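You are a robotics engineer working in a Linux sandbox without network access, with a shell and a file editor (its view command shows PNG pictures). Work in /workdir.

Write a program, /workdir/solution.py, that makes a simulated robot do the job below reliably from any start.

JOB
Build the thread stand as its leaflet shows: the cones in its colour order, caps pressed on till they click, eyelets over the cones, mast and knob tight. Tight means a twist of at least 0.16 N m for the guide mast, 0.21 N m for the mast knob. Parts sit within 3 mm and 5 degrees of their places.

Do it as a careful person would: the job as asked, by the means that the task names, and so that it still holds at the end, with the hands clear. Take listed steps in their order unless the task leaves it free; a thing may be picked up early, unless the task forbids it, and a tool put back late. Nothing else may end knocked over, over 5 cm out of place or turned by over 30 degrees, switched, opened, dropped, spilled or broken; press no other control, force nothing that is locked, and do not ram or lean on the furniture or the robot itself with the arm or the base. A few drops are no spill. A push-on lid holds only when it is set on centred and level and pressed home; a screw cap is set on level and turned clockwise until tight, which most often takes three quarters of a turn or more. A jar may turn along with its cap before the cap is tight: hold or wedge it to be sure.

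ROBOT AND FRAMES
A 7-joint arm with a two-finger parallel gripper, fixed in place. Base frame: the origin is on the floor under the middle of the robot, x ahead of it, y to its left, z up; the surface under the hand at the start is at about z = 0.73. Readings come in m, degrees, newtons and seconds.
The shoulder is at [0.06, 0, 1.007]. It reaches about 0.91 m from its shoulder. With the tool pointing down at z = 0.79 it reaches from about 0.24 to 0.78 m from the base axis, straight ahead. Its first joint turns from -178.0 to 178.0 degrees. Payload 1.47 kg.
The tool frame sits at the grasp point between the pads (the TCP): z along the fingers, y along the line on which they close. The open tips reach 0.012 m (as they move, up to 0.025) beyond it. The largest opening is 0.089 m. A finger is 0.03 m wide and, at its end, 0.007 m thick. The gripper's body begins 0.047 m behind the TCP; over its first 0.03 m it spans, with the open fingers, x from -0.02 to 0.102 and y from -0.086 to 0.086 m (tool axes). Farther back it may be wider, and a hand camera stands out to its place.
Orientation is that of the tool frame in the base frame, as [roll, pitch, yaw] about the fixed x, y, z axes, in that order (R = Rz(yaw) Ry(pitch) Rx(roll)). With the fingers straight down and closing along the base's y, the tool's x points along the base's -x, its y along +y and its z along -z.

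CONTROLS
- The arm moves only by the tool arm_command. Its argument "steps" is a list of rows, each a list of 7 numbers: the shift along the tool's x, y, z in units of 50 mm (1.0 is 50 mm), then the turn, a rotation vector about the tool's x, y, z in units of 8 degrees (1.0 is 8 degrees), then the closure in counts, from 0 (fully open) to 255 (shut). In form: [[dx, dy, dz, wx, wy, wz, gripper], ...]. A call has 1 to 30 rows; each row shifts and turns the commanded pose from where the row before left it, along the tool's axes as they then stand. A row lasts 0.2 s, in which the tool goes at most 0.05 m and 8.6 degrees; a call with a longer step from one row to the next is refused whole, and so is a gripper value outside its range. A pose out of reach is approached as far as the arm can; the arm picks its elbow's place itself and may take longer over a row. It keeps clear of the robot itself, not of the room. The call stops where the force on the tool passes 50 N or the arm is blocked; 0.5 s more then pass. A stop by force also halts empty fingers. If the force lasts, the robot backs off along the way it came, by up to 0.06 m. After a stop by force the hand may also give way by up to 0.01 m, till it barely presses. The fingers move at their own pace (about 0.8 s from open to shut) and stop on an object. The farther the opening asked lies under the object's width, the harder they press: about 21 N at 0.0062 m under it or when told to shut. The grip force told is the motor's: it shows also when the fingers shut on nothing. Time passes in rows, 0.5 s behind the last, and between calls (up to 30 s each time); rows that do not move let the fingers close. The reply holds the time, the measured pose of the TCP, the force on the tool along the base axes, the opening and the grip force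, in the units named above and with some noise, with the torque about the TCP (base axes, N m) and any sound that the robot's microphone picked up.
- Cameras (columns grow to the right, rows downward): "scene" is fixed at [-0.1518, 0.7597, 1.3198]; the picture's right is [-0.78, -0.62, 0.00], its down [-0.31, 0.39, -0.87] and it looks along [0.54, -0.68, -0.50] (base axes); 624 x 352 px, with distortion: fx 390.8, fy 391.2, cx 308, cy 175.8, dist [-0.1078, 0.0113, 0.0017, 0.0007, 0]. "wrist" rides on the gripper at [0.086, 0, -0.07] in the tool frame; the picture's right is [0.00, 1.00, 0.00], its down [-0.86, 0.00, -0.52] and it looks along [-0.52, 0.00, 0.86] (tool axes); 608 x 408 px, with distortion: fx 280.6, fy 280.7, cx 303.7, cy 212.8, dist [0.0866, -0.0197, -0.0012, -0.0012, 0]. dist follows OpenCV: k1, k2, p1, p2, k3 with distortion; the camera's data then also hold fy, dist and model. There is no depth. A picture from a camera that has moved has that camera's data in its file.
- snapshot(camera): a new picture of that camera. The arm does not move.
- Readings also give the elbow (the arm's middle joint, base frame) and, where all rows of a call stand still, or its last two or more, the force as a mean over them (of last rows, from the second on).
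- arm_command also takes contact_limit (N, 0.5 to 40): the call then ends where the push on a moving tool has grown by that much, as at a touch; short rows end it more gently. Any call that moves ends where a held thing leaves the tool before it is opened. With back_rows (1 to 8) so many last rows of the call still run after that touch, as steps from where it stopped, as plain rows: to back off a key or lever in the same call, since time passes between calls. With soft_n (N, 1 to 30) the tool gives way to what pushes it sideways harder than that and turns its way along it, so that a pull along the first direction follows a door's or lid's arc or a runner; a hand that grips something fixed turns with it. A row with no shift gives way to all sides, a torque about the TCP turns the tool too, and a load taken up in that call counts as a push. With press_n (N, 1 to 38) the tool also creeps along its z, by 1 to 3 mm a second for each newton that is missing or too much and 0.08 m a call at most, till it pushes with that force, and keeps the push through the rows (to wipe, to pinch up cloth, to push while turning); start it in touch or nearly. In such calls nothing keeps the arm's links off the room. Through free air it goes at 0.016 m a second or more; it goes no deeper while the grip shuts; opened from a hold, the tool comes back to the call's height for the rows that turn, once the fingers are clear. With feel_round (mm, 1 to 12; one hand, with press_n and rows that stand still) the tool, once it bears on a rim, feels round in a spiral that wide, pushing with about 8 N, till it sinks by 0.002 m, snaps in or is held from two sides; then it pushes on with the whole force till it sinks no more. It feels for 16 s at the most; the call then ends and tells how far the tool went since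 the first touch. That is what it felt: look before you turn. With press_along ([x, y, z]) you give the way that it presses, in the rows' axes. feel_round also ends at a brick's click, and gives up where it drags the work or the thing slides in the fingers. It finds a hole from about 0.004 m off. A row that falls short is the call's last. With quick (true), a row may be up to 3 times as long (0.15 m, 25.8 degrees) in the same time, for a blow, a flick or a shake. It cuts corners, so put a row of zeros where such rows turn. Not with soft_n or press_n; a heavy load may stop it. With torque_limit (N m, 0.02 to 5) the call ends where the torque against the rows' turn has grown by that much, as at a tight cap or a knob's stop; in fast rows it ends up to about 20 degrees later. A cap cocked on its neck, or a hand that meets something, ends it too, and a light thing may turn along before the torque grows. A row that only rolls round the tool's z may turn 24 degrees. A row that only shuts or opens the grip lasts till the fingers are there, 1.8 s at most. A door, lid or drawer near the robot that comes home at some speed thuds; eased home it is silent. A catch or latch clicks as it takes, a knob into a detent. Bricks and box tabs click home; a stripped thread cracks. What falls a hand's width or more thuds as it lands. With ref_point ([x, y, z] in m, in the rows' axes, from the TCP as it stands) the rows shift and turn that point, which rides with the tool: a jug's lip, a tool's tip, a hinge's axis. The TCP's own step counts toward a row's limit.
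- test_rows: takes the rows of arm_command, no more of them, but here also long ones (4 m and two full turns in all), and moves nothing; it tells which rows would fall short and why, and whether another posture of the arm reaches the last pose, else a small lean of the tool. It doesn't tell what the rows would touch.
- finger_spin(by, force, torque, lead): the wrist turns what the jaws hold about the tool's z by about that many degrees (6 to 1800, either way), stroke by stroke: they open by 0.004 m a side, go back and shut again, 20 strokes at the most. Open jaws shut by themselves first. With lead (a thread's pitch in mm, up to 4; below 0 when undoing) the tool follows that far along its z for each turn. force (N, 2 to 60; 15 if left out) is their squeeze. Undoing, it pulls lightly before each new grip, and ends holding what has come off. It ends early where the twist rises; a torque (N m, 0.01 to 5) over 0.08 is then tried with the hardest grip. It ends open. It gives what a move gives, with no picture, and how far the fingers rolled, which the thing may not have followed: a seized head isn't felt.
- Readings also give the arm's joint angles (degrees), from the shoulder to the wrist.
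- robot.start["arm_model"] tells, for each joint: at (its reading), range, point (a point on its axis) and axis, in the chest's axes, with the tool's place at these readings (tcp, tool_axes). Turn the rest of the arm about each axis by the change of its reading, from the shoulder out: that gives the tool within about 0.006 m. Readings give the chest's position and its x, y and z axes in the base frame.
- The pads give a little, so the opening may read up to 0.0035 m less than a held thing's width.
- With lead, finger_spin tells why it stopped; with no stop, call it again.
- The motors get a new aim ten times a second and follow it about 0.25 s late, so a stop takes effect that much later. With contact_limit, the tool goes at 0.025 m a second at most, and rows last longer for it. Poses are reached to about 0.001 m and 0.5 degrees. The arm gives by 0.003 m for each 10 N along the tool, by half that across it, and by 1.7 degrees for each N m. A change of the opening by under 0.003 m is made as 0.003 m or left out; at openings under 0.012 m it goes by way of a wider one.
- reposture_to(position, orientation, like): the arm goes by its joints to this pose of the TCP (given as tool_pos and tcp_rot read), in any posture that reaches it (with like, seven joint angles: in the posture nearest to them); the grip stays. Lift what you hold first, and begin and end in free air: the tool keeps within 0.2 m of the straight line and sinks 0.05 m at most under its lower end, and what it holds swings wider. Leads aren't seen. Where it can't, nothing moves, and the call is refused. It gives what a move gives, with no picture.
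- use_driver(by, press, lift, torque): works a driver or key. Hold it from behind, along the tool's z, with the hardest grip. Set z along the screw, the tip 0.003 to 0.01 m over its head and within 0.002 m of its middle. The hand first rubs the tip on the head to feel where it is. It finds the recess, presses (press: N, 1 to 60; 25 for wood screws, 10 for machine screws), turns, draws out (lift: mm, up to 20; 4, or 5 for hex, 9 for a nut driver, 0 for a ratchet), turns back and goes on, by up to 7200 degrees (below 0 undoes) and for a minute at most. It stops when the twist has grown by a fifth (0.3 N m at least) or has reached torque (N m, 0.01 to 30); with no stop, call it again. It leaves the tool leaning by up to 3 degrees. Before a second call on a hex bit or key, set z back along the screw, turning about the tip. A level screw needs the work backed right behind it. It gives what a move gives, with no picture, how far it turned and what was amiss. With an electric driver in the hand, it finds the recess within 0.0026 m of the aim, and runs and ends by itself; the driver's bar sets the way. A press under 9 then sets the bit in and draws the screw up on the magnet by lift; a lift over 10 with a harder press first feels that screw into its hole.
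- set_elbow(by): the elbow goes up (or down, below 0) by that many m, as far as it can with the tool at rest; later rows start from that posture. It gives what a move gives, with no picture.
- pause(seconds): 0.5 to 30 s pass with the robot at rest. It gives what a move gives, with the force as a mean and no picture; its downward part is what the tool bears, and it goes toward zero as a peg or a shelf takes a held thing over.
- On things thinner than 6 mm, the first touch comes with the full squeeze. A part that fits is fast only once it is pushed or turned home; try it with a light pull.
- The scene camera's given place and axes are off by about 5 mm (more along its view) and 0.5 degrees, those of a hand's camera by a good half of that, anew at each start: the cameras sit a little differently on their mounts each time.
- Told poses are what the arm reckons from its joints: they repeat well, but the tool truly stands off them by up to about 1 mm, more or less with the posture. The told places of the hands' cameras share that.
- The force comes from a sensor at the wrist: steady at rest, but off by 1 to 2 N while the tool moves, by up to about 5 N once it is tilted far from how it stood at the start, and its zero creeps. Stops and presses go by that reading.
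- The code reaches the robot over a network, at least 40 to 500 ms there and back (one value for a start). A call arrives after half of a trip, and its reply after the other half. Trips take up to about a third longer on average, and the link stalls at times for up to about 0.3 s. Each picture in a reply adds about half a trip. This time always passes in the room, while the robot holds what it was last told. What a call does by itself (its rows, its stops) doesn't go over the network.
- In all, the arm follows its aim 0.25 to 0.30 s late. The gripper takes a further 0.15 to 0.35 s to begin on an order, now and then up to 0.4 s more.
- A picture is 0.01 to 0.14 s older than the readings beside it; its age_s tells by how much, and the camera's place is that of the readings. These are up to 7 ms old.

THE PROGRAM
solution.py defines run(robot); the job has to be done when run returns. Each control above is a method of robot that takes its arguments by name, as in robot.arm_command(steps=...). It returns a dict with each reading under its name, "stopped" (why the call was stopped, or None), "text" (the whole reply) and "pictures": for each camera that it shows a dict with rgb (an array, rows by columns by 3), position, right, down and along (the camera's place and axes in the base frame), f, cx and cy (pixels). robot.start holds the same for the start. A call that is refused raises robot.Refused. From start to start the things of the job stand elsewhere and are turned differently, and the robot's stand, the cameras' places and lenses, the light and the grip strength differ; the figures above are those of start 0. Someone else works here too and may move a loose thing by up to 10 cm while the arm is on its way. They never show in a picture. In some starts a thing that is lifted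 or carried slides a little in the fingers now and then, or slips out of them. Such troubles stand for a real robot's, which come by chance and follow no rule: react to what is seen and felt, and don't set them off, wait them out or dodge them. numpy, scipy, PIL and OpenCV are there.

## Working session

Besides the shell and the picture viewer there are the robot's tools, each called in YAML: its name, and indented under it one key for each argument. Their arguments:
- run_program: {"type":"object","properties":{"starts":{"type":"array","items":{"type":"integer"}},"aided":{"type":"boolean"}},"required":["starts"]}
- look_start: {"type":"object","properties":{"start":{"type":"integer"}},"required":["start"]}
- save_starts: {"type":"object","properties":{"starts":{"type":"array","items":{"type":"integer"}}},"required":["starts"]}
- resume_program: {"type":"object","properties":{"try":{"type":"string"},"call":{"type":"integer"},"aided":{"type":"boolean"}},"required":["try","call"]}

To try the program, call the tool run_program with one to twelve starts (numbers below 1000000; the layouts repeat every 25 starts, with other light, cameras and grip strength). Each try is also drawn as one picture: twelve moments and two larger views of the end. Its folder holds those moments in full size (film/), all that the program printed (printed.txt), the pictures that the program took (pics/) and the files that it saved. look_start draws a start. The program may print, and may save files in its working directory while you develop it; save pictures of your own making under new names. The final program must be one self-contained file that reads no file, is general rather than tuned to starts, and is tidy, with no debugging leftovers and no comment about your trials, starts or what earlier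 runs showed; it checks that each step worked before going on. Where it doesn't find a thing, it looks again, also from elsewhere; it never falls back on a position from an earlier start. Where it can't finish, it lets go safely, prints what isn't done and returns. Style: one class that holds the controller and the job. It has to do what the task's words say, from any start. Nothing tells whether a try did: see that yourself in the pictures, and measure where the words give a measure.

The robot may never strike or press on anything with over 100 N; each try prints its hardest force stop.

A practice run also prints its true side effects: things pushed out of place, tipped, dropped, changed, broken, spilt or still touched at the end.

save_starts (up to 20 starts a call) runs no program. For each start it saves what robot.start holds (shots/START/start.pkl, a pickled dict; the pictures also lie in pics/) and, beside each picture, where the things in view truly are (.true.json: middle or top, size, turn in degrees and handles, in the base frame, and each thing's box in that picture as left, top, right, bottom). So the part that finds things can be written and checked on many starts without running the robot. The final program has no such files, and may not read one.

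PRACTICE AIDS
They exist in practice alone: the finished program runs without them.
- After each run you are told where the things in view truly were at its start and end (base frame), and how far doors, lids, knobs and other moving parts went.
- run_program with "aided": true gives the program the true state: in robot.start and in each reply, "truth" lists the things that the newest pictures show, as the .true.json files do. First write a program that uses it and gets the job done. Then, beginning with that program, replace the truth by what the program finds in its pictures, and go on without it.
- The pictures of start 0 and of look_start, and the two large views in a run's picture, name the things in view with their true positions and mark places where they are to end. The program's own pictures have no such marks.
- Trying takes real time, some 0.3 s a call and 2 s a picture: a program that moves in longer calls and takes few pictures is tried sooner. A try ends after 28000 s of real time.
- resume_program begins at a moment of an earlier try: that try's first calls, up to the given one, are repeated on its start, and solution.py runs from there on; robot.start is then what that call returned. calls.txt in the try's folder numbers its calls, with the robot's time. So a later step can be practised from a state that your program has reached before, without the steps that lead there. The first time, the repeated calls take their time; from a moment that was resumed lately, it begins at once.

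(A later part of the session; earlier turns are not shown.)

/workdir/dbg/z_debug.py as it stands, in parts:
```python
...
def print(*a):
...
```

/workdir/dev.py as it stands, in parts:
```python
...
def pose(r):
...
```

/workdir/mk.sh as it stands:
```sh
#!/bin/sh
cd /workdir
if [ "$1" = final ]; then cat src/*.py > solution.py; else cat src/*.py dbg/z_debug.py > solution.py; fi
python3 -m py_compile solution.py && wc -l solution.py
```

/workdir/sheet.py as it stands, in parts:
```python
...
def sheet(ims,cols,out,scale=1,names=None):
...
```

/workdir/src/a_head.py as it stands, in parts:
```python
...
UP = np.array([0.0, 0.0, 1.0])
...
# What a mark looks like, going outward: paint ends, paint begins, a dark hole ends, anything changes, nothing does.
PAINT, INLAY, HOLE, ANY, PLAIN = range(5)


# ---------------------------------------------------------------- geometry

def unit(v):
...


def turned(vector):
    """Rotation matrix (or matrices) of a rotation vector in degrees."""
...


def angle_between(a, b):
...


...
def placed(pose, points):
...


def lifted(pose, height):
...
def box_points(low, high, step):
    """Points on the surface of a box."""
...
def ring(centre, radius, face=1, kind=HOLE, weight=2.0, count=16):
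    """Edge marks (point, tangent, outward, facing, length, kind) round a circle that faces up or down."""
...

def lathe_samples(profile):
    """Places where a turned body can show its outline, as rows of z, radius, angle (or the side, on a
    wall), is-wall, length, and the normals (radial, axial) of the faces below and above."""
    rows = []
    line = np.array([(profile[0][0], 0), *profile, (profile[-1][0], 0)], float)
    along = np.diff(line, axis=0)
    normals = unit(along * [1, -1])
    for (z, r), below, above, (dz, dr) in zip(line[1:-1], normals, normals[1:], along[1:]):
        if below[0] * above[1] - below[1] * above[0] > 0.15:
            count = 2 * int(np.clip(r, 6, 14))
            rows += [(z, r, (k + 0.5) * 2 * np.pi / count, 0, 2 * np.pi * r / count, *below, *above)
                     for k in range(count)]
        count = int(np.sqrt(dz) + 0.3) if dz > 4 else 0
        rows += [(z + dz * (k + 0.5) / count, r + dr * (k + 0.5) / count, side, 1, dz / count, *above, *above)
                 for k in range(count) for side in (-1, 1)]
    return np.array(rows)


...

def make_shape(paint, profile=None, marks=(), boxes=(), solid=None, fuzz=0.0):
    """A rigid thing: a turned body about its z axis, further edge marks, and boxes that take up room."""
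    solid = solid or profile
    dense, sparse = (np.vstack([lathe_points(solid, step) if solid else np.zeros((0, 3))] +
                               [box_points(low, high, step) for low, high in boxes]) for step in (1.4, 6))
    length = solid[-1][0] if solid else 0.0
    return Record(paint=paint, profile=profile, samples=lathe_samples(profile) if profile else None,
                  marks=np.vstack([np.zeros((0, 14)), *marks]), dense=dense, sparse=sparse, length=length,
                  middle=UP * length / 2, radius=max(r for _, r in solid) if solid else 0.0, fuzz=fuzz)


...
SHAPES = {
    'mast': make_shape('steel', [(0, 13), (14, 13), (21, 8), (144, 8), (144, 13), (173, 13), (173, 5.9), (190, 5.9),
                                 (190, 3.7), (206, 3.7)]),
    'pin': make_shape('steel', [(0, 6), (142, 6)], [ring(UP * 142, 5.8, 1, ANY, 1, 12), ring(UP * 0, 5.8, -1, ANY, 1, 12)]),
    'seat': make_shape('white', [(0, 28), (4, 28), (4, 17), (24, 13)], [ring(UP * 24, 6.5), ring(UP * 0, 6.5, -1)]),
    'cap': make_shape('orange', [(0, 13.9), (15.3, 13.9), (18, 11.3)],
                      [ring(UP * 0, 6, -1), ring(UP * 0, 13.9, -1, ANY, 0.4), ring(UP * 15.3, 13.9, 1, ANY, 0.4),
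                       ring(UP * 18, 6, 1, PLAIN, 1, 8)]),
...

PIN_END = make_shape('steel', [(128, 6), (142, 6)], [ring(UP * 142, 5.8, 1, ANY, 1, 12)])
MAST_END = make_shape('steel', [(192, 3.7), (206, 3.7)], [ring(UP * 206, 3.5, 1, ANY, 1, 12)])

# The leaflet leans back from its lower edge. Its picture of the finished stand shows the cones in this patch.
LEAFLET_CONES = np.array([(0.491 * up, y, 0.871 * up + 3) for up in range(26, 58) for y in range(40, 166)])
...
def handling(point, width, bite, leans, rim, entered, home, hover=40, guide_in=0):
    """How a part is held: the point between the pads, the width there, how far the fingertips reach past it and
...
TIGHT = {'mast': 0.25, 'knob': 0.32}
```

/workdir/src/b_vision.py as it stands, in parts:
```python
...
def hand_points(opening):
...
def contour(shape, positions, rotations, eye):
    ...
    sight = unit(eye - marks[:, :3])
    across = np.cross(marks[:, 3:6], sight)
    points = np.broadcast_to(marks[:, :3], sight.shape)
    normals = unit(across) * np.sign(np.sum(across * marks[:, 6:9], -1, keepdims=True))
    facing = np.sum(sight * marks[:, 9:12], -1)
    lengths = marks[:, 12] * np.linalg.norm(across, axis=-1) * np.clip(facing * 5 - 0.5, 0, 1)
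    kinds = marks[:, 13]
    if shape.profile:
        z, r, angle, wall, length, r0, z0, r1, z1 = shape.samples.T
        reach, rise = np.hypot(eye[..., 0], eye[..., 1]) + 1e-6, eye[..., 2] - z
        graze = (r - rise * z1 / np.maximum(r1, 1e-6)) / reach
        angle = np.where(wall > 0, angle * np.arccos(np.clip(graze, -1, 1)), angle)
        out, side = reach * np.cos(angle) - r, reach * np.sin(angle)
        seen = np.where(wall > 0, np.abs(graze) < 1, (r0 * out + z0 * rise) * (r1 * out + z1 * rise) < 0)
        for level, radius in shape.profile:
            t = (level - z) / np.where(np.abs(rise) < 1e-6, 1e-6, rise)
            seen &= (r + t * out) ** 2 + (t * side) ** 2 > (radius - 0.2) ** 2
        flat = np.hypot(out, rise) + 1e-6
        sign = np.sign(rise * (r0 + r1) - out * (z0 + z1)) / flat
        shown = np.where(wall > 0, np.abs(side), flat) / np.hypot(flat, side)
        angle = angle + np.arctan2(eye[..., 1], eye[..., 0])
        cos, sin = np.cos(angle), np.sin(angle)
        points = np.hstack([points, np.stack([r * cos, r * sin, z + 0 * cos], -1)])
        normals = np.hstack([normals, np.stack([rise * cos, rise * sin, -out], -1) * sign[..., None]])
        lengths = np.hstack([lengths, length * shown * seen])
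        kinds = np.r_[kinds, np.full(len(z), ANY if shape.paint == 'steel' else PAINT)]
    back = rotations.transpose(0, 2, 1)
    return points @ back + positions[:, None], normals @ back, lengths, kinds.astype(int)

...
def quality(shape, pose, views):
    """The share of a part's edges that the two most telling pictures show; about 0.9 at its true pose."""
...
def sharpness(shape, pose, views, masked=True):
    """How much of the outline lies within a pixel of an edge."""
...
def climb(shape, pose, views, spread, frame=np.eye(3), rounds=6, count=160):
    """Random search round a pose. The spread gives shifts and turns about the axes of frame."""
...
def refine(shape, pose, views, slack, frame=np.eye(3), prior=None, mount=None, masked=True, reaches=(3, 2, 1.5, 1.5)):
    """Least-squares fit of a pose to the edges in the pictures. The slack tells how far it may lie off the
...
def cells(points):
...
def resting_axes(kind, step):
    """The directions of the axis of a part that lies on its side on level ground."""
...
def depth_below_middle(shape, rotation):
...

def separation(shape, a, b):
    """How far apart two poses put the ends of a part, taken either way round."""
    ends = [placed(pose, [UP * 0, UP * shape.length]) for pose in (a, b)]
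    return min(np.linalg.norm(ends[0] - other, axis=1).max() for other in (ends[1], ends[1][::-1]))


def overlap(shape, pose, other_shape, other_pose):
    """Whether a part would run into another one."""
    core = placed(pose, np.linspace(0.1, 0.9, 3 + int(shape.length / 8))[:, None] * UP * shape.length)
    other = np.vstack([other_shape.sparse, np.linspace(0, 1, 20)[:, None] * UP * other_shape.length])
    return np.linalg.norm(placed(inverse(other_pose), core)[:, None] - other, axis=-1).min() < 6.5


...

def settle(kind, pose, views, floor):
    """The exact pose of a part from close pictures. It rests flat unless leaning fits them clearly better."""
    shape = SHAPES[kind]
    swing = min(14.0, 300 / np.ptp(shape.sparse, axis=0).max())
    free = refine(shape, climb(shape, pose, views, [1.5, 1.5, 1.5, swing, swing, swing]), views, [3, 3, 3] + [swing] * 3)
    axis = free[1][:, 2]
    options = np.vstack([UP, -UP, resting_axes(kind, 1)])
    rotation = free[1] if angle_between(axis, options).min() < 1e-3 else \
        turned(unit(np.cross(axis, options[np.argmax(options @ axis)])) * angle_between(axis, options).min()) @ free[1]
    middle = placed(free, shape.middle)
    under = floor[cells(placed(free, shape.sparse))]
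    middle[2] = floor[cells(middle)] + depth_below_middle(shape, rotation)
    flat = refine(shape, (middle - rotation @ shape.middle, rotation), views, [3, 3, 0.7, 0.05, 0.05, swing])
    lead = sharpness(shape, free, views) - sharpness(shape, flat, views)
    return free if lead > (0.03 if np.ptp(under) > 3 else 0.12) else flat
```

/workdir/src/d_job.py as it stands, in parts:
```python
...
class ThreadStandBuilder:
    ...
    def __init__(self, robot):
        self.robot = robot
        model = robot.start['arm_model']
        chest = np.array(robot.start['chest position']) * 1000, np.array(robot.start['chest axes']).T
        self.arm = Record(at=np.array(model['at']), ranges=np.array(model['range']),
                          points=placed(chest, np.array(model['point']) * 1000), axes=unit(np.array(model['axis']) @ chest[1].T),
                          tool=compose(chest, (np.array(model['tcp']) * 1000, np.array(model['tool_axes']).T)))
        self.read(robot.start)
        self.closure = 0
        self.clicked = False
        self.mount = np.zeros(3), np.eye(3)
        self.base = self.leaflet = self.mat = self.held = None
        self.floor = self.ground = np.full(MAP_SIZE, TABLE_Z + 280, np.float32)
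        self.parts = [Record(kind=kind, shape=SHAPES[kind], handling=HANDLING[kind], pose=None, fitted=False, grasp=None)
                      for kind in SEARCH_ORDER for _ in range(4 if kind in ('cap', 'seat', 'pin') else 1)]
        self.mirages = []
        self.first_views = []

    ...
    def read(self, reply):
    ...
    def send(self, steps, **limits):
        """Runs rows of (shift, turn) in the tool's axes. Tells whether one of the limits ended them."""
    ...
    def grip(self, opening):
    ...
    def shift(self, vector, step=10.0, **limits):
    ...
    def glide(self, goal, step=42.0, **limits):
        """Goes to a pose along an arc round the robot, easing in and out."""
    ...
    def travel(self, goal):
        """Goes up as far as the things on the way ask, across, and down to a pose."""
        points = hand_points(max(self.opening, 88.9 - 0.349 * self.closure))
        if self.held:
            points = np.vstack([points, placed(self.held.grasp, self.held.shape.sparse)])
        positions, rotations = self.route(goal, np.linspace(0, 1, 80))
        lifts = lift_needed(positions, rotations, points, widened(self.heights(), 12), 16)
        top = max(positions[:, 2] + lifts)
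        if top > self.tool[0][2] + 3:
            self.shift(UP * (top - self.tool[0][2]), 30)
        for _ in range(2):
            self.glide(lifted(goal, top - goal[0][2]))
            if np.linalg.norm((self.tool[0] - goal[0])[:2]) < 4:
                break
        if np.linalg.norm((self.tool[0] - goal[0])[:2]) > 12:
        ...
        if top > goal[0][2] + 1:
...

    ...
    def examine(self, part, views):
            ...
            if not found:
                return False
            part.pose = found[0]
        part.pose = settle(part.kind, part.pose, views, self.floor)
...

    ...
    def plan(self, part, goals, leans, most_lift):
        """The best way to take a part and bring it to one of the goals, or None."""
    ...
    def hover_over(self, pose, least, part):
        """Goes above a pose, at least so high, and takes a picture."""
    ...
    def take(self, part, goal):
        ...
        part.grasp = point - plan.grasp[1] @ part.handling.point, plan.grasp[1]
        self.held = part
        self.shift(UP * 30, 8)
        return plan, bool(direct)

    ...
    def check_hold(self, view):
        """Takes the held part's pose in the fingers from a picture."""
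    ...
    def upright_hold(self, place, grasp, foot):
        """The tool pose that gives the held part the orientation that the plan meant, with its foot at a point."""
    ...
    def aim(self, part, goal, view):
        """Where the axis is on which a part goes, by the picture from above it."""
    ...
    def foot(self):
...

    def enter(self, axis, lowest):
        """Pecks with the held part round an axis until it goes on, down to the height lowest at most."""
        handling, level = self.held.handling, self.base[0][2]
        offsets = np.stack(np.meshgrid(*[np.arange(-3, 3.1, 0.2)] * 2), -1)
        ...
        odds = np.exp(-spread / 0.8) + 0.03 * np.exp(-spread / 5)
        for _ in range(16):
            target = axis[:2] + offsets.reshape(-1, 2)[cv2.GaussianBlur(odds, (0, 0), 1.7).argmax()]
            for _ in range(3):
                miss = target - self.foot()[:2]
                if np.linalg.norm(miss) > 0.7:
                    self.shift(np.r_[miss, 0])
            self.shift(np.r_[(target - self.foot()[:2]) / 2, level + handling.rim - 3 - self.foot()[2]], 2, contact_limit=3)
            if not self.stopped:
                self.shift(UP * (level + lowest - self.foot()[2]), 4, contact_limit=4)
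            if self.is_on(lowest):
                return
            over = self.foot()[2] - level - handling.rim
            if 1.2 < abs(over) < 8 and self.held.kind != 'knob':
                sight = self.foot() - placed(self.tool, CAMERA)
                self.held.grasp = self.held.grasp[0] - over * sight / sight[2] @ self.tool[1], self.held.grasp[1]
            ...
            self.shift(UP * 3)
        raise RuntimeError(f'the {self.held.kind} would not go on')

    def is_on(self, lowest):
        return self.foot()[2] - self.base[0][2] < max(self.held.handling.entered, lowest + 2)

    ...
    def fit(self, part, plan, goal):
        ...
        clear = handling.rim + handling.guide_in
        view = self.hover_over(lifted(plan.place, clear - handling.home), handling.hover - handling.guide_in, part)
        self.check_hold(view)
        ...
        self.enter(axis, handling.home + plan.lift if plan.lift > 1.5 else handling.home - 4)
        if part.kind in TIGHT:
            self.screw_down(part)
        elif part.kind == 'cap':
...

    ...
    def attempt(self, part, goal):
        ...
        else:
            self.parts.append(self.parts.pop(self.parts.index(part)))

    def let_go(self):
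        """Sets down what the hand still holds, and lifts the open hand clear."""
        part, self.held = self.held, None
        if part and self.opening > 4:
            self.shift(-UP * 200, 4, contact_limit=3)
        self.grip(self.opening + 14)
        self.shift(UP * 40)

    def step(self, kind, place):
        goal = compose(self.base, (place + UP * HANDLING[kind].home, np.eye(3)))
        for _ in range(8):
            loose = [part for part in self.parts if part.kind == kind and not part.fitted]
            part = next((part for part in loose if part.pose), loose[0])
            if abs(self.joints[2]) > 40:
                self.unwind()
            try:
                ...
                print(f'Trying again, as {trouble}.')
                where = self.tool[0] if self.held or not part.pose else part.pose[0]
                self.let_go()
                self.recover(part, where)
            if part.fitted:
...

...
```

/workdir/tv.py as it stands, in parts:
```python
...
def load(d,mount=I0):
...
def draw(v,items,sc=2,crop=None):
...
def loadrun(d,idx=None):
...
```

View /workdir/v/a.png

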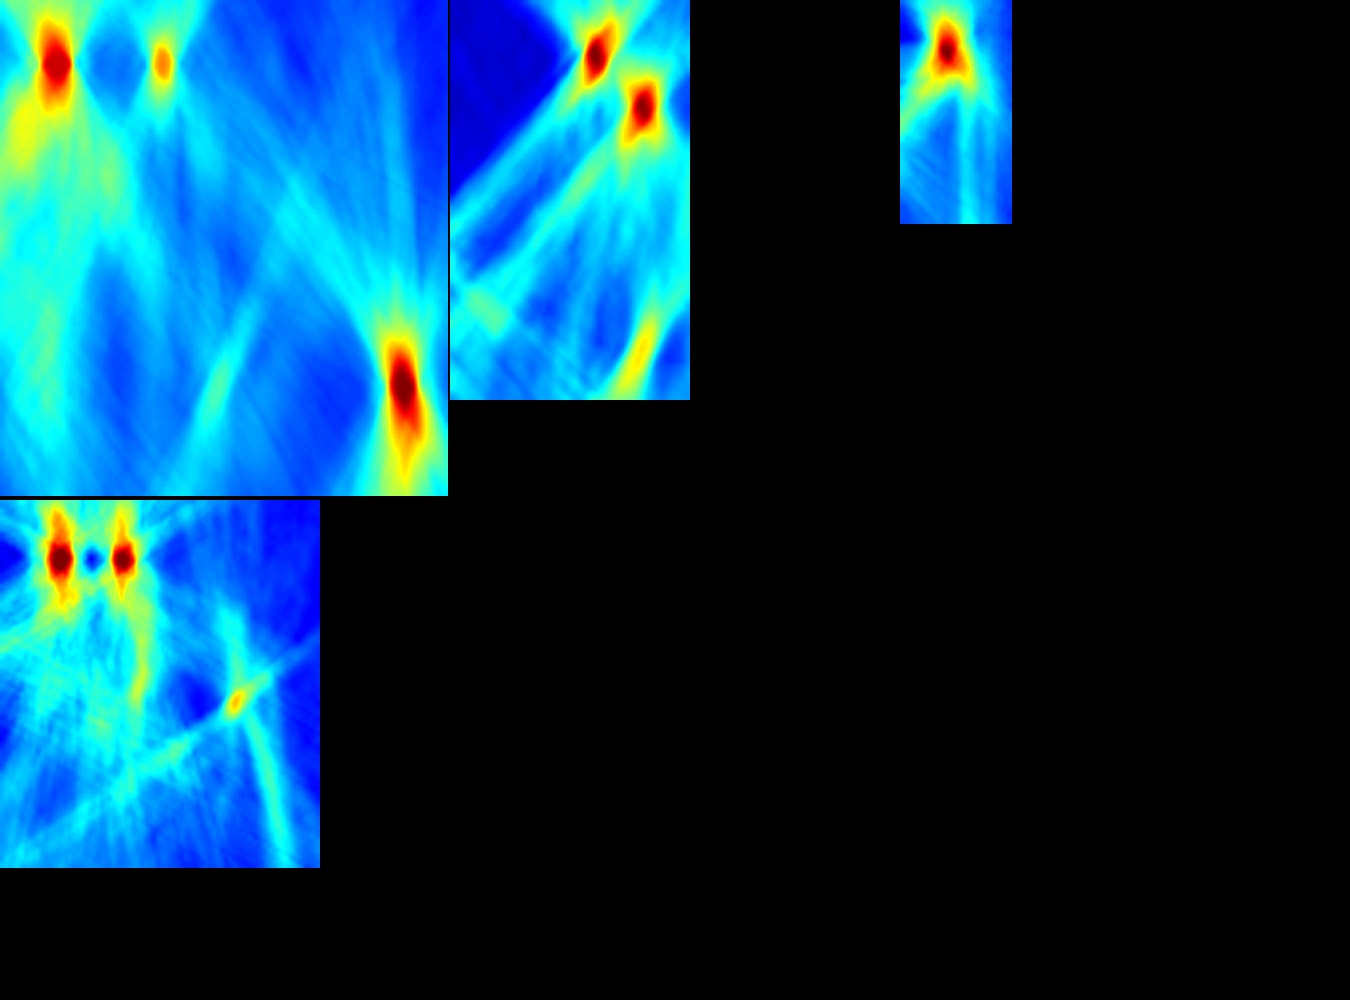

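```bash
cd /workdir && python3 - <<'E'
import re
p='src/a_head.py'; s=open(p).read()
s=s.replace('''def lathe_samples(profile):
    """Places where a turned body can show its outline, as rows of z, radius, angle (or the side, on a
    wall), is-wall, length, and the normals (radial, axial) of the faces below and above."""''','''def lathe_samples(profile, creases):
    """Places where a turned body can show an edge, as rows of z, radius, angle (or the side, on a wall), the
    sort of edge, length, and the normals (radial, axial) of the faces below and above."""''')
s=s.replace('''        if below[0] * above[1] - below[1] * above[0] > 0.15:
            count = 2 * int(np.clip(r, 6, 14))
            rows += [(z, r, (k + 0.5) * 2 * np.pi / count, 0, 2 * np.pi * r / count, *below, *above)
                     for k in range(count)]
        count = int(np.sqrt(dz) + 0.3) if dz > 4 else 0
        rows += [(z + dz * (k + 0.5) / count, r + dr * (k + 0.5) / count, side, 1, dz / count, *above, *above)
''','''        sorts = [RIM] * bool(below[0] * above[1] - below[1] * above[0] > 0.15) + [CREASE] * (z in creases)
        count = 2 * int(np.clip(r, 6, 14))
        rows += [(z, r, (k + 0.5) * 2 * np.pi / count, sort, 2 * np.pi * r / count, *below, *above)
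                 for k in range(count) for sort in sorts]
        count = int(np.sqrt(dz) + 0.3) if dz > 4 else 0
        rows += [(z + dz * (k + 0.5) / count, r + dr * (k + 0.5) / count, side, WALL, dz / count, *above, *above)
''')
s=s.replace('''PAINT, INLAY, HOLE, ANY, PLAIN = range(5)
''','''PAINT, INLAY, HOLE, ANY, PLAIN = range(5)
# The edges of a turned body: a rim or a wall against the background, or a crease between two faces.
RIM, WALL, CREASE = range(3)
''')
s=s.replace("def make_shape(paint, profile=None, marks=(), boxes=(), solid=None, fuzz=0.0):","def make_shape(paint, profile=None, marks=(), boxes=(), solid=None, fuzz=0.0, creases=()):")
s=s.replace("samples=lathe_samples(profile) if","samples=lathe_samples(profile, creases) if")
a=s.index("    'mast': make_shape"); b=s.index("    'cap': make_shape")
s=s[:a]+'''    'mast': make_shape('steel', [(0, 13), (15, 13), (21, 8), (144, 8), (144, 13), (173, 13), (173, 6), (189.5, 6),
                                 (189.5, 4), (204.7, 4), (206, 2.8)], creases=(15, 21, 173, 206)),
    'pin': make_shape('steel', [(0, 5), (1, 6), (141, 6), (142, 5)],
                      [ring(UP * 142, 4.9, 1, ANY, 2, 12), ring(UP * 0, 4.9, -1, ANY, 2, 12)]),
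    'seat': make_shape('white', [(0, 28), (4, 28), (4, 17), (24, 13)], [ring(UP * 24, 6.5), ring(UP * 0, 6.5, -1)]),
'''+s[b:]
s=s.replace("[(0, 13.9), (15.3, 13.9), (18, 11.3)]","[(0, 13.9), (15.2, 13.9), (18, 11.1)]").replace("ring(UP * 15.3, 13.9","ring(UP * 15.2, 13.9")
a=s.index("PIN_END ="); b=s.index("# The leaflet leans")
s=s[:a]+'''PIN_END = make_shape('steel', [(118, 6), (141, 6), (142, 5)], [ring(UP * 142, 4.9, 1, ANY, 2, 12)])
MAST_END = make_shape('steel', [(192, 4), (204.7, 4), (206, 2.8)], [ring(UP * 206, 2.8, 1, ANY, 2, 12)])

'''+s[b:]
open(p,'w').write(s)
p='src/b_vision.py'; s=open(p).read()
a=s.index("        z, r, angle, wall, length"); b=s.index("        angle = angle + np.arctan2")
s=s[:a]+'''        z, r, angle, sort, length, r0, z0, r1, z1 = shape.samples.T
        reach, rise = np.hypot(eye[..., 0], eye[..., 1]) + 1e-6, eye[..., 2] - z
        graze = (r - rise * z1 / np.maximum(r1, 1e-6)) / reach
        angle = np.where(sort == WALL, angle * np.arccos(np.clip(graze, -1, 1)), angle)
        out, side = reach * np.cos(angle) - r, reach * np.sin(angle)
        below, above = r0 * out + z0 * rise > 0, r1 * out + z1 * rise > 0
        seen = np.choose(sort.astype(int), [below != above, np.abs(graze) < 1, below & above])
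        nearest = -r * out / (out ** 2 + side ** 2 + 1e-6)
        rise = np.where(np.abs(rise) < 1e-6, 1e-6, rise)
        for t, radius in [((level - z) / rise, radius) for level, radius in shape.profile] + \\
                [(nearest, np.interp(z + nearest * rise, *np.transpose(shape.profile), 0.2, 0.2))]:
            seen &= ((r + t * out) ** 2 + (t * side) ** 2 > (radius - 0.2) ** 2) | ((sort == CREASE) & (t < 1e-3))
        flat = np.hypot(out, rise)
        sign = np.copysign(1 / flat, rise * (r0 + r1) - out * (z0 + z1))
        shown = np.where(sort == WALL, np.abs(side), flat) / np.hypot(flat, side)
'''+s[b:]
a=s.index("def separation"); b=s.index("def overlap")
assert s.count('separation')==1
s=s[:a]+s[b:]
a=s.index("def settle")
s=s[:a]+'''def settle(kind, pose, views, floor):
    """The exact pose of a part from close pictures. It rests flat unless leaning fits them clearly better."""
    shape = SHAPES[kind]
    swing = min(14.0, 300 / np.ptp(shape.sparse, axis=0).max())
    free = refine(shape, climb(shape, pose, views, [1.5, 1.5, 1.5, swing, swing, swing]), views, [3, 3, 3] + [swing] * 3)
    options, flats = np.vstack([UP, -UP, resting_axes(kind, 1)]), []
    for start in (pose, free):
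        axis = start[1][:, 2]
        rest = options[np.argmax(options @ axis)]
        rotation = turned(unit(np.cross(axis, rest)) * angle_between(axis, rest)) @ start[1]
        middle = placed(start, shape.middle)
        middle[2] = floor[cells(middle)] + depth_below_middle(shape, rotation)
        flat = climb(shape, (middle - rotation @ shape.middle, rotation), views, [2, 2, 0, 0, 0, swing / 2], count=80)
        flats.append(refine(shape, flat, views, [3, 3, 0.3, 0.05, 0.05, swing]))
    flat = max(flats, key=lambda flat: sharpness(shape, flat, views))
    lead = sharpness(shape, free, views) - sharpness(shape, flat, views)
    return free if lead > (0.03 if np.ptp(floor[cells(placed(free, shape.sparse))]) > 3 else 0.12) else flat
'''
open(p,'w').write(s)
E
cat > t20.py <<'E'
from tv import *
ims=[]
for d,ns in (('011_start8',(11,14,18)),('011_start0',(15,18,30)),('011_start20',(25,28,33,38))):
  fx=pickle.load(open(f'runs/{d}/fixed.pk','rb'))
  for v in loadrun(d,ns):
    P=[(np.array(t['centre'])*1000-UP*71,np.eye(3)) for t in v.truth if 'pin' in t['name']]
    p=min(P,key=lambda p:np.linalg.norm((p[0]-v.tool[0])[:2])); p[0][2]=v.base[0][2]-25
    q=min([x[1] for x in v.parts if x[0]=='pin' and x[1]],key=lambda q:np.linalg.norm(q[0]-p[0]))
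    e=settle('pin',q,[v],fx['floor'])
    print(d,v.n,[(x[0]-p[0])@v.tool[1] for x in (q,e)],'tilt %.1f'%angle_between(UP,e[1][:,2]),[round(quality(SHAPES['pin'],x,[v]),2) for x in (q,p,e)],[round(sharpness(SHAPES['pin'],x,[v]),2) for x in (q,p,e)])
    ims.append(draw(v,[(SHAPES['pin'],e)],4,(p[0]+UP*95,260))[:,170:-170])
for d,n,m in (('011_start8',8,9),('011_start0',8,9),('011_start0',12,13),('011_start20',10,11),('011_start20',22,23)):
    fx=pickle.load(open(f'runs/{d}/fixed.pk','rb'))
    a,b=loadrun(d,(n,m)); sh=SHAPES['mast']
    q=[x[1] for x in a.parts if x[0]=='mast'][0]
    p=settle('mast',q,[a],fx['floor']); print(d,n,q[0],p[0],quality(sh,q,[a]),quality(sh,p,[a]),sharpness(sh,p,[a]))
    ims.append(draw(a,[(sh,p)],2,(p[0]+UP*150,260))[:,170:-170])
    p=[x[1] for x in b.parts if x[0]=='mast'][0]
    if p: 
      p=refine(sh,p,[b],[1.5,0.4,0.5,0.3,0.5,0.3],b.tool[1]); ims.append(draw(b,[(sh,p)],4,(p[0]+UP*40,260))[:,170:-170])
sheet(ims,10,'v/a.png')
E
python3 t20.py
```

```text
011_start8 11 [array([-0.35,  1.31,  0.57]), array([0.54, 0.34, 0.03])] tilt 0.0 [0.74, 0.8, 0.78] [0.63, 0.62, 0.72]
011_start8 14 [array([-0.72,  0.12,  4.72]), array([0.11, 0.55, 0.01])] tilt 0.0 [0.49, 0.65, 0.66] [0.54, 0.63, 0.69]
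011_start8 18 [array([ 0.19, -0.34,  0.46]), array([-0.54, -0.54,  0.03])] tilt 0.0 [0.88, 0.87, 0.89] [0.63, 0.59, 0.83]
011_start0 15 [array([-0.12,  0.56,  0.83]), array([0.03, 0.47, 0.01])] tilt 0.0 [0.76, 0.78, 0.81] [0.64, 0.64, 0.78]
011_start0 18 [array([ 0.53, -0.69,  1.1 ]), array([-0.22,  0.27,  0.01])] tilt 0.0 [0.75, 0.77, 0.79] [0.63, 0.74, 0.78]
011_start0 30 [array([-0.01, -0.13,  3.82]), array([-0.51, -0.59,  0.02])] tilt 0.0 [0.77, 0.92, 0.91] [0.71, 0.56, 0.81]
011_start20 25 [array([-0.21, -0.19,  1.38]), array([-0.4 , -0.59,  0.03])] tilt 0.0 [0.74, 0.83, 0.88] [0.62, 0.55, 0.79]
011_start20 28 [array([1.04, 0.14, 1.33]), array([ 0.  , -0.23,  0.02])] tilt 0.0 [0.8, 0.89, 0.89] [0.58, 0.74, 0.8]
011_start20 33 [array([ 0.54, -1.09,  5.05]), array([-0.13, -1.16,  0.  ])] tilt 0.0 [0.66, 0.71, 0.9] [0.61, 0.47, 0.75]
011_start20 38 [array([-0.64, -0.98,  2.61]), array([ 0.02, -0.67, -0.01])] tilt 0.0 [0.72, 0.78, 0.85] [0.56, 0.53, 0.82]
011_start8 8 [615.99 300.14 739.4 ] [614.35 300.65 739.79] 0.7952657721092662 0.8164391895401193 0.7619776198107635
011_start0 8 [565.28 250.68 738.82] [565.86 250.6  739.82] 0.5665758916646078 0.5803936224421761 0.6097628604024574
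011_start0 12 [565.7  250.05 739.76] [565.59 249.92 739.56] 0.9166489377942705 0.9141404826025591 0.8175054932979093
011_start20 10 [294.32 646.9  739.28] [297.24 645.87 740.44] 0.6781579761234795 0.7925786506098323 0.7373434778031352
011_start20 22 [456.07 257.36 739.65] [456.4  256.91 740.02] 0.9092204221256937 0.9087161299040178 0.850653163007034
```

View /workdir/v/a.png

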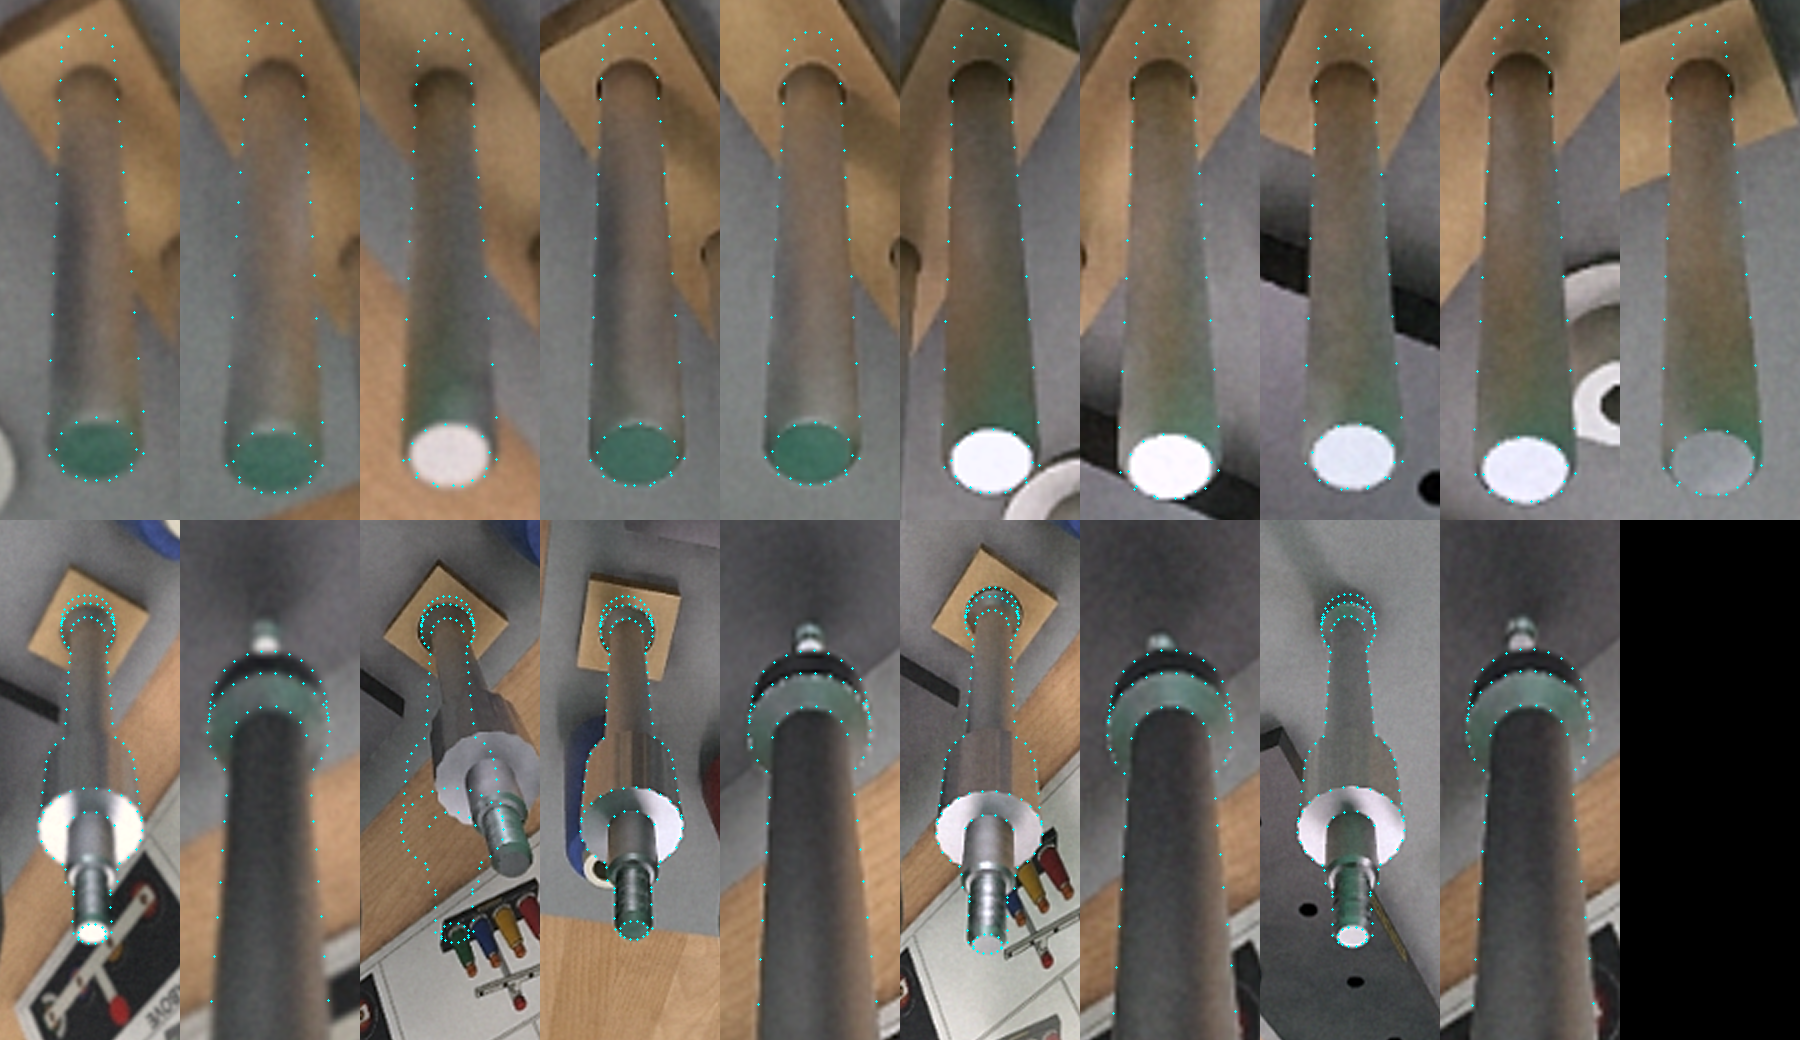

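```bash
cd /workdir && sed -n 28,48p runs/011_start0/log.txt | cut -c1-200; cat > t24.py <<'E'
from tv import *
ims=[]
V=loadrun('011_start0',(7,8,9,10))
for v in V:
    print(v.n,v.tool[0],v.eye)
    ims.append(draw(v,[(SHAPES['mast'],(np.array([565.6,249.9,739.6]),np.eye(3)))],1))
sheet(ims,2,'v/a.png')
E
python3 t24.py; sed -n 26,34p runs/011_start0/calls.txt | cut -c1-200
```

```text
  26 c17     pin [ 564.9 -242.6  808.4] err [-0.1  0.4 -1.6] tilt 0.0/0 q0.89
  61 c20  snap 6 [486.4  30.3 880.9] wrist 56 J [ 20  -6 -22 142  26  37  97]
  68 c23   . 13r [509.4  50.7 788.2] F [0.3 0.  0.1] Tz 0.0 o0.0 stopped in row 9: TOUCH
  70 c24  base z 764.7
  78 c27  snap 7 [489.2  72.8 881.4] wrist 280 J [ 23   0  -5 133 -27  49 -74]
  78 c27  calib mount [-2.  -0.1 -4.4 -0.2 -0.3  0.2] base [497.4  50.3 764.7] 0.06 q 1.00
  78 c27  colours ['red', 'yellow', 'blue', 'green']
  78 c27  === STEP mast [60.  0.  0.] real 139 cpu 50
  78 c27    plan mast cost 0.2 pick [563.8  26.4 905.3 281.9   0.   -0.1] place [499.9   5.8 931.2 314.3  -0.    0. ] lift 0.0 lean -0 open 43 cpu 0.1
  84 c30    snap 8 [564.9 251.8 949.9] wrist 282 J [  28   19   -2   95    1   66 -103]
  84 c30    examine mast False [8] [582.4 234.9 842.5] tilt 0.0 q0.55 cpu 0.3
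  84 c30   PRINT Trying again, as the mast is not where it was.
  88 c32   RECOVER mast [582.4 234.9 739.5]
  90 c34    snap 9 [563.9 257.5 990.4] wrist 282 J [  28   18   -1   90    0   72 -102]
  94 c36    snap 10 [608.8 246.6 990.3] wrist 180 J [ 34  26 -13  79   6  76  -4]
  99 c38    snap 11 [587.5 206.1 989.9] wrist 78 J [ 47  20 -31  90  11  72  95]
  99 c38    locate cpu 7.4
  99 c38       red [478.1 330.6 792.1] err [0.1 0.6 1.1] tilt 0.1/0 q0.86
  99 c38       yellow [382.9 305.5 791.9] err [-0.1  0.5  0.9] tilt 0.0/0 q0.84
  99 c38       blue [560.1 325.7 792.2] err [0.1 0.7 1.2] tilt 0.2/0 q0.87
  99 c38       green [297.7 288.4 792.2] err [-0.3  0.4  1.2] tilt 0.2/0 q0.84
7 [489.2  72.8 881.4] [451.39 172.74 920.86]
8 [564.9 251.8 949.9] [ 508.79  318.78 1024.95]
9 [563.9 257.5 990.4] [ 506.96  324.98 1064.42]
10 [608.8 246.6 990.3] [ 689.01  285.3  1064.83]
26 78.5 s arm_command
27 78.7 s snapshot
28 81.7 s arm_command
29 83.8 s arm_command
30 84.0 s snapshot
31 86.4 s arm_command
32 88.2 s arm_command
33 90.0 s arm_command
34 90.2 s snapshot
```

View /workdir/v/a.png

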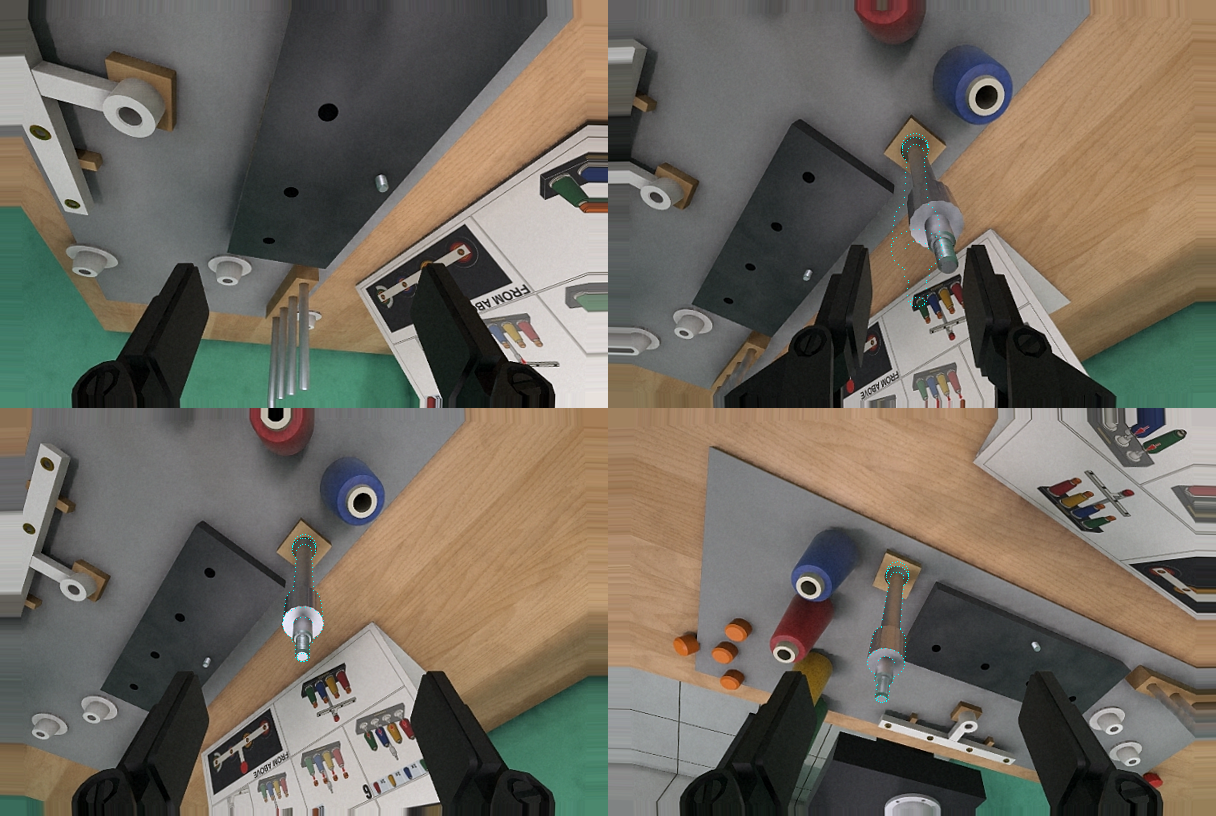

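```bash
cd /workdir && python3 - <<'E'
p='src/d_job.py'; s=open(p).read()
s=s.replace('''        points = hand_points(max(self.opening, 88.9 - 0.349 * self.closure))
        if self.held:
            points = np.vstack([points, placed(self.held.grasp, self.held.shape.sparse)])
''','''        widest = max(self.opening, 88.9 - 0.349 * self.closure)
        points = np.vstack([hand_points(widest), box_points((-15, -widest / 2, 23), (15, widest / 2, 24), 8)])
        if self.held:
            points = np.vstack([points, placed(self.held.grasp, self.held.shape.sparse)])
''')
a=s.index("    def enter(self"); b=s.index("    def is_on(")
e=s[a:b].replace("for _ in range(16):","for _ in range(12):").replace('''            if self.is_on(lowest):
                return
''','''            if self.is_on(lowest):
                return True
''').replace("        raise RuntimeError(f'the {self.held.kind} would not go on')\n","        return False\n").replace('at most."""','at most.\n        Tells whether it did."""')
s=s[:a]+e+s[b:]
a=s.index("        view = self.hover_over(lifted(plan.place, clear"); b=s.index("        if part.kind in TIGHT:\n            self.screw_down")
s=s[:a]+'''        for _ in range(3):
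            view = self.hover_over(lifted(plan.place, clear - handling.home), handling.hover - handling.guide_in, part)
            self.check_hold(view)
            axis = self.aim(part, goal, view)
            self.glide(self.upright_hold(plan.place, plan.grasp, np.r_[axis[:2], level + clear + 8]), 12)
            self.clicked = False
            if self.enter(axis, handling.home + plan.lift if plan.lift > 1.5 else handling.home - 4):
                break
            self.shift(UP * (level + clear + 20 - self.foot()[2]), 5)
        else:
            raise RuntimeError(f'the {part.kind} would not go on')
'''+s[b:]
s=s.replace("            self.parts.append(self.parts.pop(self.parts.index(part)))\n","            self.parts.sort(key=lambda other: other is part)\n")
s=s.replace('''        self.held = part
        self.shift(UP * 30, 8)''','''        self.held, self.taken_at = part, self.tool
        self.shift(UP * 30, 8)''')
s=s.replace("self.base = self.leaflet = self.mat = self.held = None","self.base = self.leaflet = self.mat = self.held = self.taken_at = None")
a=s.index("    def let_go"); b=s.index("    def step(")
s=s[:a]+'''    def let_go(self):
        """Puts back what the hand still holds, and lifts the open hand clear."""
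        try:
            if self.held and self.opening > 4:
                self.travel(lifted(self.taken_at, 40))
                self.glide(lifted(self.taken_at, -3), 3, contact_limit=3)
        except (RuntimeError, self.robot.Refused) as trouble:
            print(f'Could not put the {self.held.kind} back, as {trouble}.')
            if self.opening > 4:
                self.send([np.r_[-4 * UP @ self.tool[1], 0, 0, 0]] * 90, contact_limit=3)
        self.held = None
        self.grip(self.opening + 14)
        self.shift(UP * 40, 10, contact_limit=20)

'''+s[b:]
s=s.replace('''                where = self.tool[0] if self.held or not part.pose else part.pose[0]
                self.let_go()
''','''                where = self.tool[0] if self.held and self.opening < 4 or not part.pose else part.pose[0]
                self.let_go()
''')
open(p,'w').write(s)
E
echo '{"resume":{}}' > dbg/cfg.json; ./mk.sh; python3 -c "import solution"; rm -f log.txt
```

```text
1555 solution.py
```

run_program:
  starts: [0,5,20]
  aided: true

```text
start 0: the program ran to its end; ended at 764 s after 469 calls; force stops 0; side effects: none; picture: runs/012_start0/film.png
truly, at the start (base frame, m): spool pin middle [0.565, -0.151, 0.81], turned -90.0 degrees; cone seat middle [0.47, -0.175, 0.751], turned -90.0 degrees; red thread cone middle [0.478, 0.33, 0.791], turned 125.0 degrees; spool pin middle [0.565, -0.197, 0.81], turned -90.0 degrees; cone seat middle [0.416, -0.272, 0.751], turned 50.0 degrees; yellow thread cone middle [0.383, 0.305, 0.791], turned -105.0 degrees; spool pin middle [0.565, -0.243, 0.81], turned -90.0 degrees; cone seat middle [0.304, -0.206, 0.751], turned -39.0 degrees; blue thread cone middle [0.56, 0.325, 0.791], turned -90.0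 degrees; spool pin middle [0.565, -0.289, 0.81], turned -90.0 degrees; cone seat middle [0.643, -0.353, 0.742], turned 85.0 degrees; green thread cone middle [0.298, 0.288, 0.791], turned 5.0 degrees; thread guide middle [0.358, 0.05, 0.761], turned -90.0 degrees; spool cap middle [0.342, 0.481, 0.744], turned 133.0 degrees; spool cap middle [0.403, 0.414, 0.748], turned 8.0 degrees; spool cap middle [0.305, 0.412, 0.748], turned -52.0 degrees
truly, at the end (base frame, m): spool pin middle [0.497, 0.164, 0.815], turned -54.0 degrees; cone seat middle [0.47, -0.175, 0.751], turned -90.0 degrees; red thread cone middle [0.478, 0.33, 0.791], turned 125.0 degrees; spool pin middle [0.497, 0.088, 0.815], turned -37.0 degrees; cone seat middle [0.416, -0.272, 0.751], turned 50.0 degrees; yellow thread cone middle [0.383, 0.305, 0.791], turned -105.0 degrees; spool pin middle [0.635, -0.261, 0.754], turned -113.0 degrees; cone seat middle [0.304, -0.206, 0.751], turned -39.0 degrees; blue thread cone middle [0.56, 0.325, 0.791], turned -90.0 degrees; spool pin middle [0.497, 0.012, 0.815], turned 140.0 degrees; cone seat middle [0.643, -0.353, 0.742], turned 85.0 degrees; green thread cone middle [0.298, 0.288, 0.791], turned 5.0 degrees; thread guide middle [0.358, 0.05, 0.761], turned -90.0 degrees; spool cap middle [0.342, 0.481, 0.744], turned 133.0 degrees; spool cap middle [0.403, 0.414, 0.748], turned 8.0 degrees; spool cap middle [0.305, 0.412, 0.748], turned -52.0 degrees
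Trying again, as the pin would not go on.
Trying again, as the pin would not go on.
Stopped, as the pin could not be fitted. Not fitted: red, yellow, blue, green, cap, cap, cap, cap, knob, guide, seat, seat, seat, seat, pin

start 5: the program ran to its end; ended at 426 s after 219 calls; force stops 0; side effects: none; picture: runs/012_start5/film.png
truly, at the start (base frame, m): spool pin middle [0.648, 0.293, 0.81], turned -45.0 degrees; cone seat middle [0.641, 0.173, 0.751], turned -134.0 degrees; red thread cone middle [0.277, 0.526, 0.791], turned -160.0 degrees; spool pin middle [0.68, 0.26, 0.81], turned -45.0 degrees; cone seat middle [0.831, 0.209, 0.747], turned -121.0 degrees; yellow thread cone middle [0.24, 0.693, 0.791], turned -45.0 degrees; spool pin middle [0.713, 0.228, 0.81], turned -45.0 degrees; cone seat middle [0.8, 0.102, 0.747], turned 27.0 degrees; blue thread cone middle [0.308, 0.626, 0.791], turned -45.0 degrees; spool pin middle [0.745, 0.195, 0.81], turned -45.0 degrees; cone seat middle [0.582, 0.09, 0.751], turned -139.0 degrees; green thread cone middle [0.177, 0.622, 0.791], turned -45.0 degrees; thread guide middle [0.359, 0.288, 0.761], turned -45.0 degrees; spool cap middle [0.173, 0.386, 0.748], turned -103.0 degrees; spool cap middle [0.104, 0.449, 0.748], turned -89.0 degrees; spool cap middle [0.152, 0.508, 0.748], turned 88.0 degrees
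truly, at the end (base frame, m): spool pin middle [0.377, 0.468, 0.815], turned -20.0 degrees; cone seat middle [0.641, 0.173, 0.751], turned -134.0 degrees; red thread cone middle [0.277, 0.526, 0.791], turned -160.0 degrees; spool pin middle [0.431, 0.414, 0.815], turned 8.0 degrees; cone seat middle [0.831, 0.209, 0.747], turned -121.0 degrees; yellow thread cone middle [0.24, 0.693, 0.791], turned -45.0 degrees; spool pin middle [0.713, 0.228, 0.81], turned -45.0 degrees; cone seat middle [0.8, 0.102, 0.747], turned 27.0 degrees; blue thread cone middle [0.308, 0.626, 0.791], turned -45.0 degrees; spool pin middle [0.745, 0.195, 0.81], turned -45.0 degrees; cone seat middle [0.582, 0.09, 0.751], turned -139.0 degrees; green thread cone middle [0.177, 0.622, 0.791], turned -45.0 degrees; thread guide middle [0.359, 0.288, 0.761], turned -45.0 degrees; spool cap middle [0.173, 0.386, 0.748], turned -103.0 degrees; spool cap middle [0.104, 0.449, 0.748], turned -89.0 degrees; spool cap middle [0.152, 0.508, 0.748], turned 88.0 degrees
Trying again, as the arm fell short of a pose.
Trying again, as the arm fell short of a pose.
Trying again, as the arm fell short of a pose.
Trying again, as the arm fell short of a pose.
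Trying again, as the arm fell short of a pose.
Trying again, as the arm fell short of a pose.
Trying again, as the arm fell short of a pose.
Trying again, as the arm fell short of a pose.
Stopped, as the pin could not be fitted. Not fitted: red, yellow, blue, green, cap, cap, cap, cap, knob, guide, seat, seat, seat, seat, pin, pin

start 20: the program ran to its end; ended at 1040 s after 586 calls; force stops 0; side effects: none; picture: runs/012_start20/film.png
truly, at the start (base frame, m): spool pin middle [0.577, 0.363, 0.81], turned -45.0 degrees; cone seat middle [0.556, 0.288, 0.751], turned 77.0 degrees; red thread cone middle [0.173, 0.626, 0.791], turned -45.0 degrees; spool pin middle [0.61, 0.331, 0.81], turned -45.0 degrees; cone seat middle [0.692, 0.327, 0.749], turned 57.0 degrees; yellow thread cone middle [0.17, 0.764, 0.791], turned -45.0 degrees; spool pin middle [0.642, 0.298, 0.81], turned -45.0 degrees; cone seat middle [0.715, 0.206, 0.751], turned -178.0 degrees; blue thread cone middle [0.237, 0.697, 0.791], turned -45.0 degrees; spool pin middle [0.675, 0.266, 0.81], turned -45.0 degrees; cone seat middle [0.523, 0.044, 0.751], turned 22.0 degrees; green thread cone middle [0.106, 0.693, 0.791], turned -45.0 degrees; thread guide middle [0.288, 0.359, 0.761], turned -45.0 degrees; spool cap middle [0.207, 0.552, 0.748], turned 164.0 degrees; spool cap middle [0.145, 0.571, 0.748], turned -159.0 degrees; spool cap middle [0.044, 0.554, 0.748], turned 127.0 degrees
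truly, at the end (base frame, m): cone seat middle [0.306, 0.539, 0.776], turned 121.0 degrees; red thread cone middle [0.307, 0.538, 0.82], turned -56.0 degrees; yellow thread cone middle [0.36, 0.486, 0.82], turned -79.0 degrees; cone seat middle [0.414, 0.431, 0.776], turned -116.0 degrees; blue thread cone middle [0.413, 0.43, 0.82], turned -61.0 degrees; cone seat middle [0.36, 0.485, 0.776], turned 61.0 degrees; green thread cone middle [0.467, 0.377, 0.82], turned -88.0 degrees; thread guide middle [0.409, 0.482, 0.946], turned -48.0 degrees; spool cap middle [0.306, 0.538, 0.883], turned 159.0 degrees; spool cap middle [0.467, 0.377, 0.883], turned 174.0 degrees; spool cap middle [0.36, 0.485, 0.883], turned 112.0 degrees; spool cap middle [0.414, 0.431, 0.883], turned -41.0 degrees; guide mast middle [0.429, 0.5, 0.867], turned -31.0 degrees; mast knob middle [0.429, 0.5, 0.967], turned 95.0 degrees; thread stand leaflet middle [0.586, 0.605, 0.863], turned -48.0 degrees; thread stand base middle [0.401, 0.472, 0.757], turned -45.0 degrees
Trying again, as the arm fell short of a pose.
Trying again, as the arm fell short of a pose.
The thread stand is built.
```

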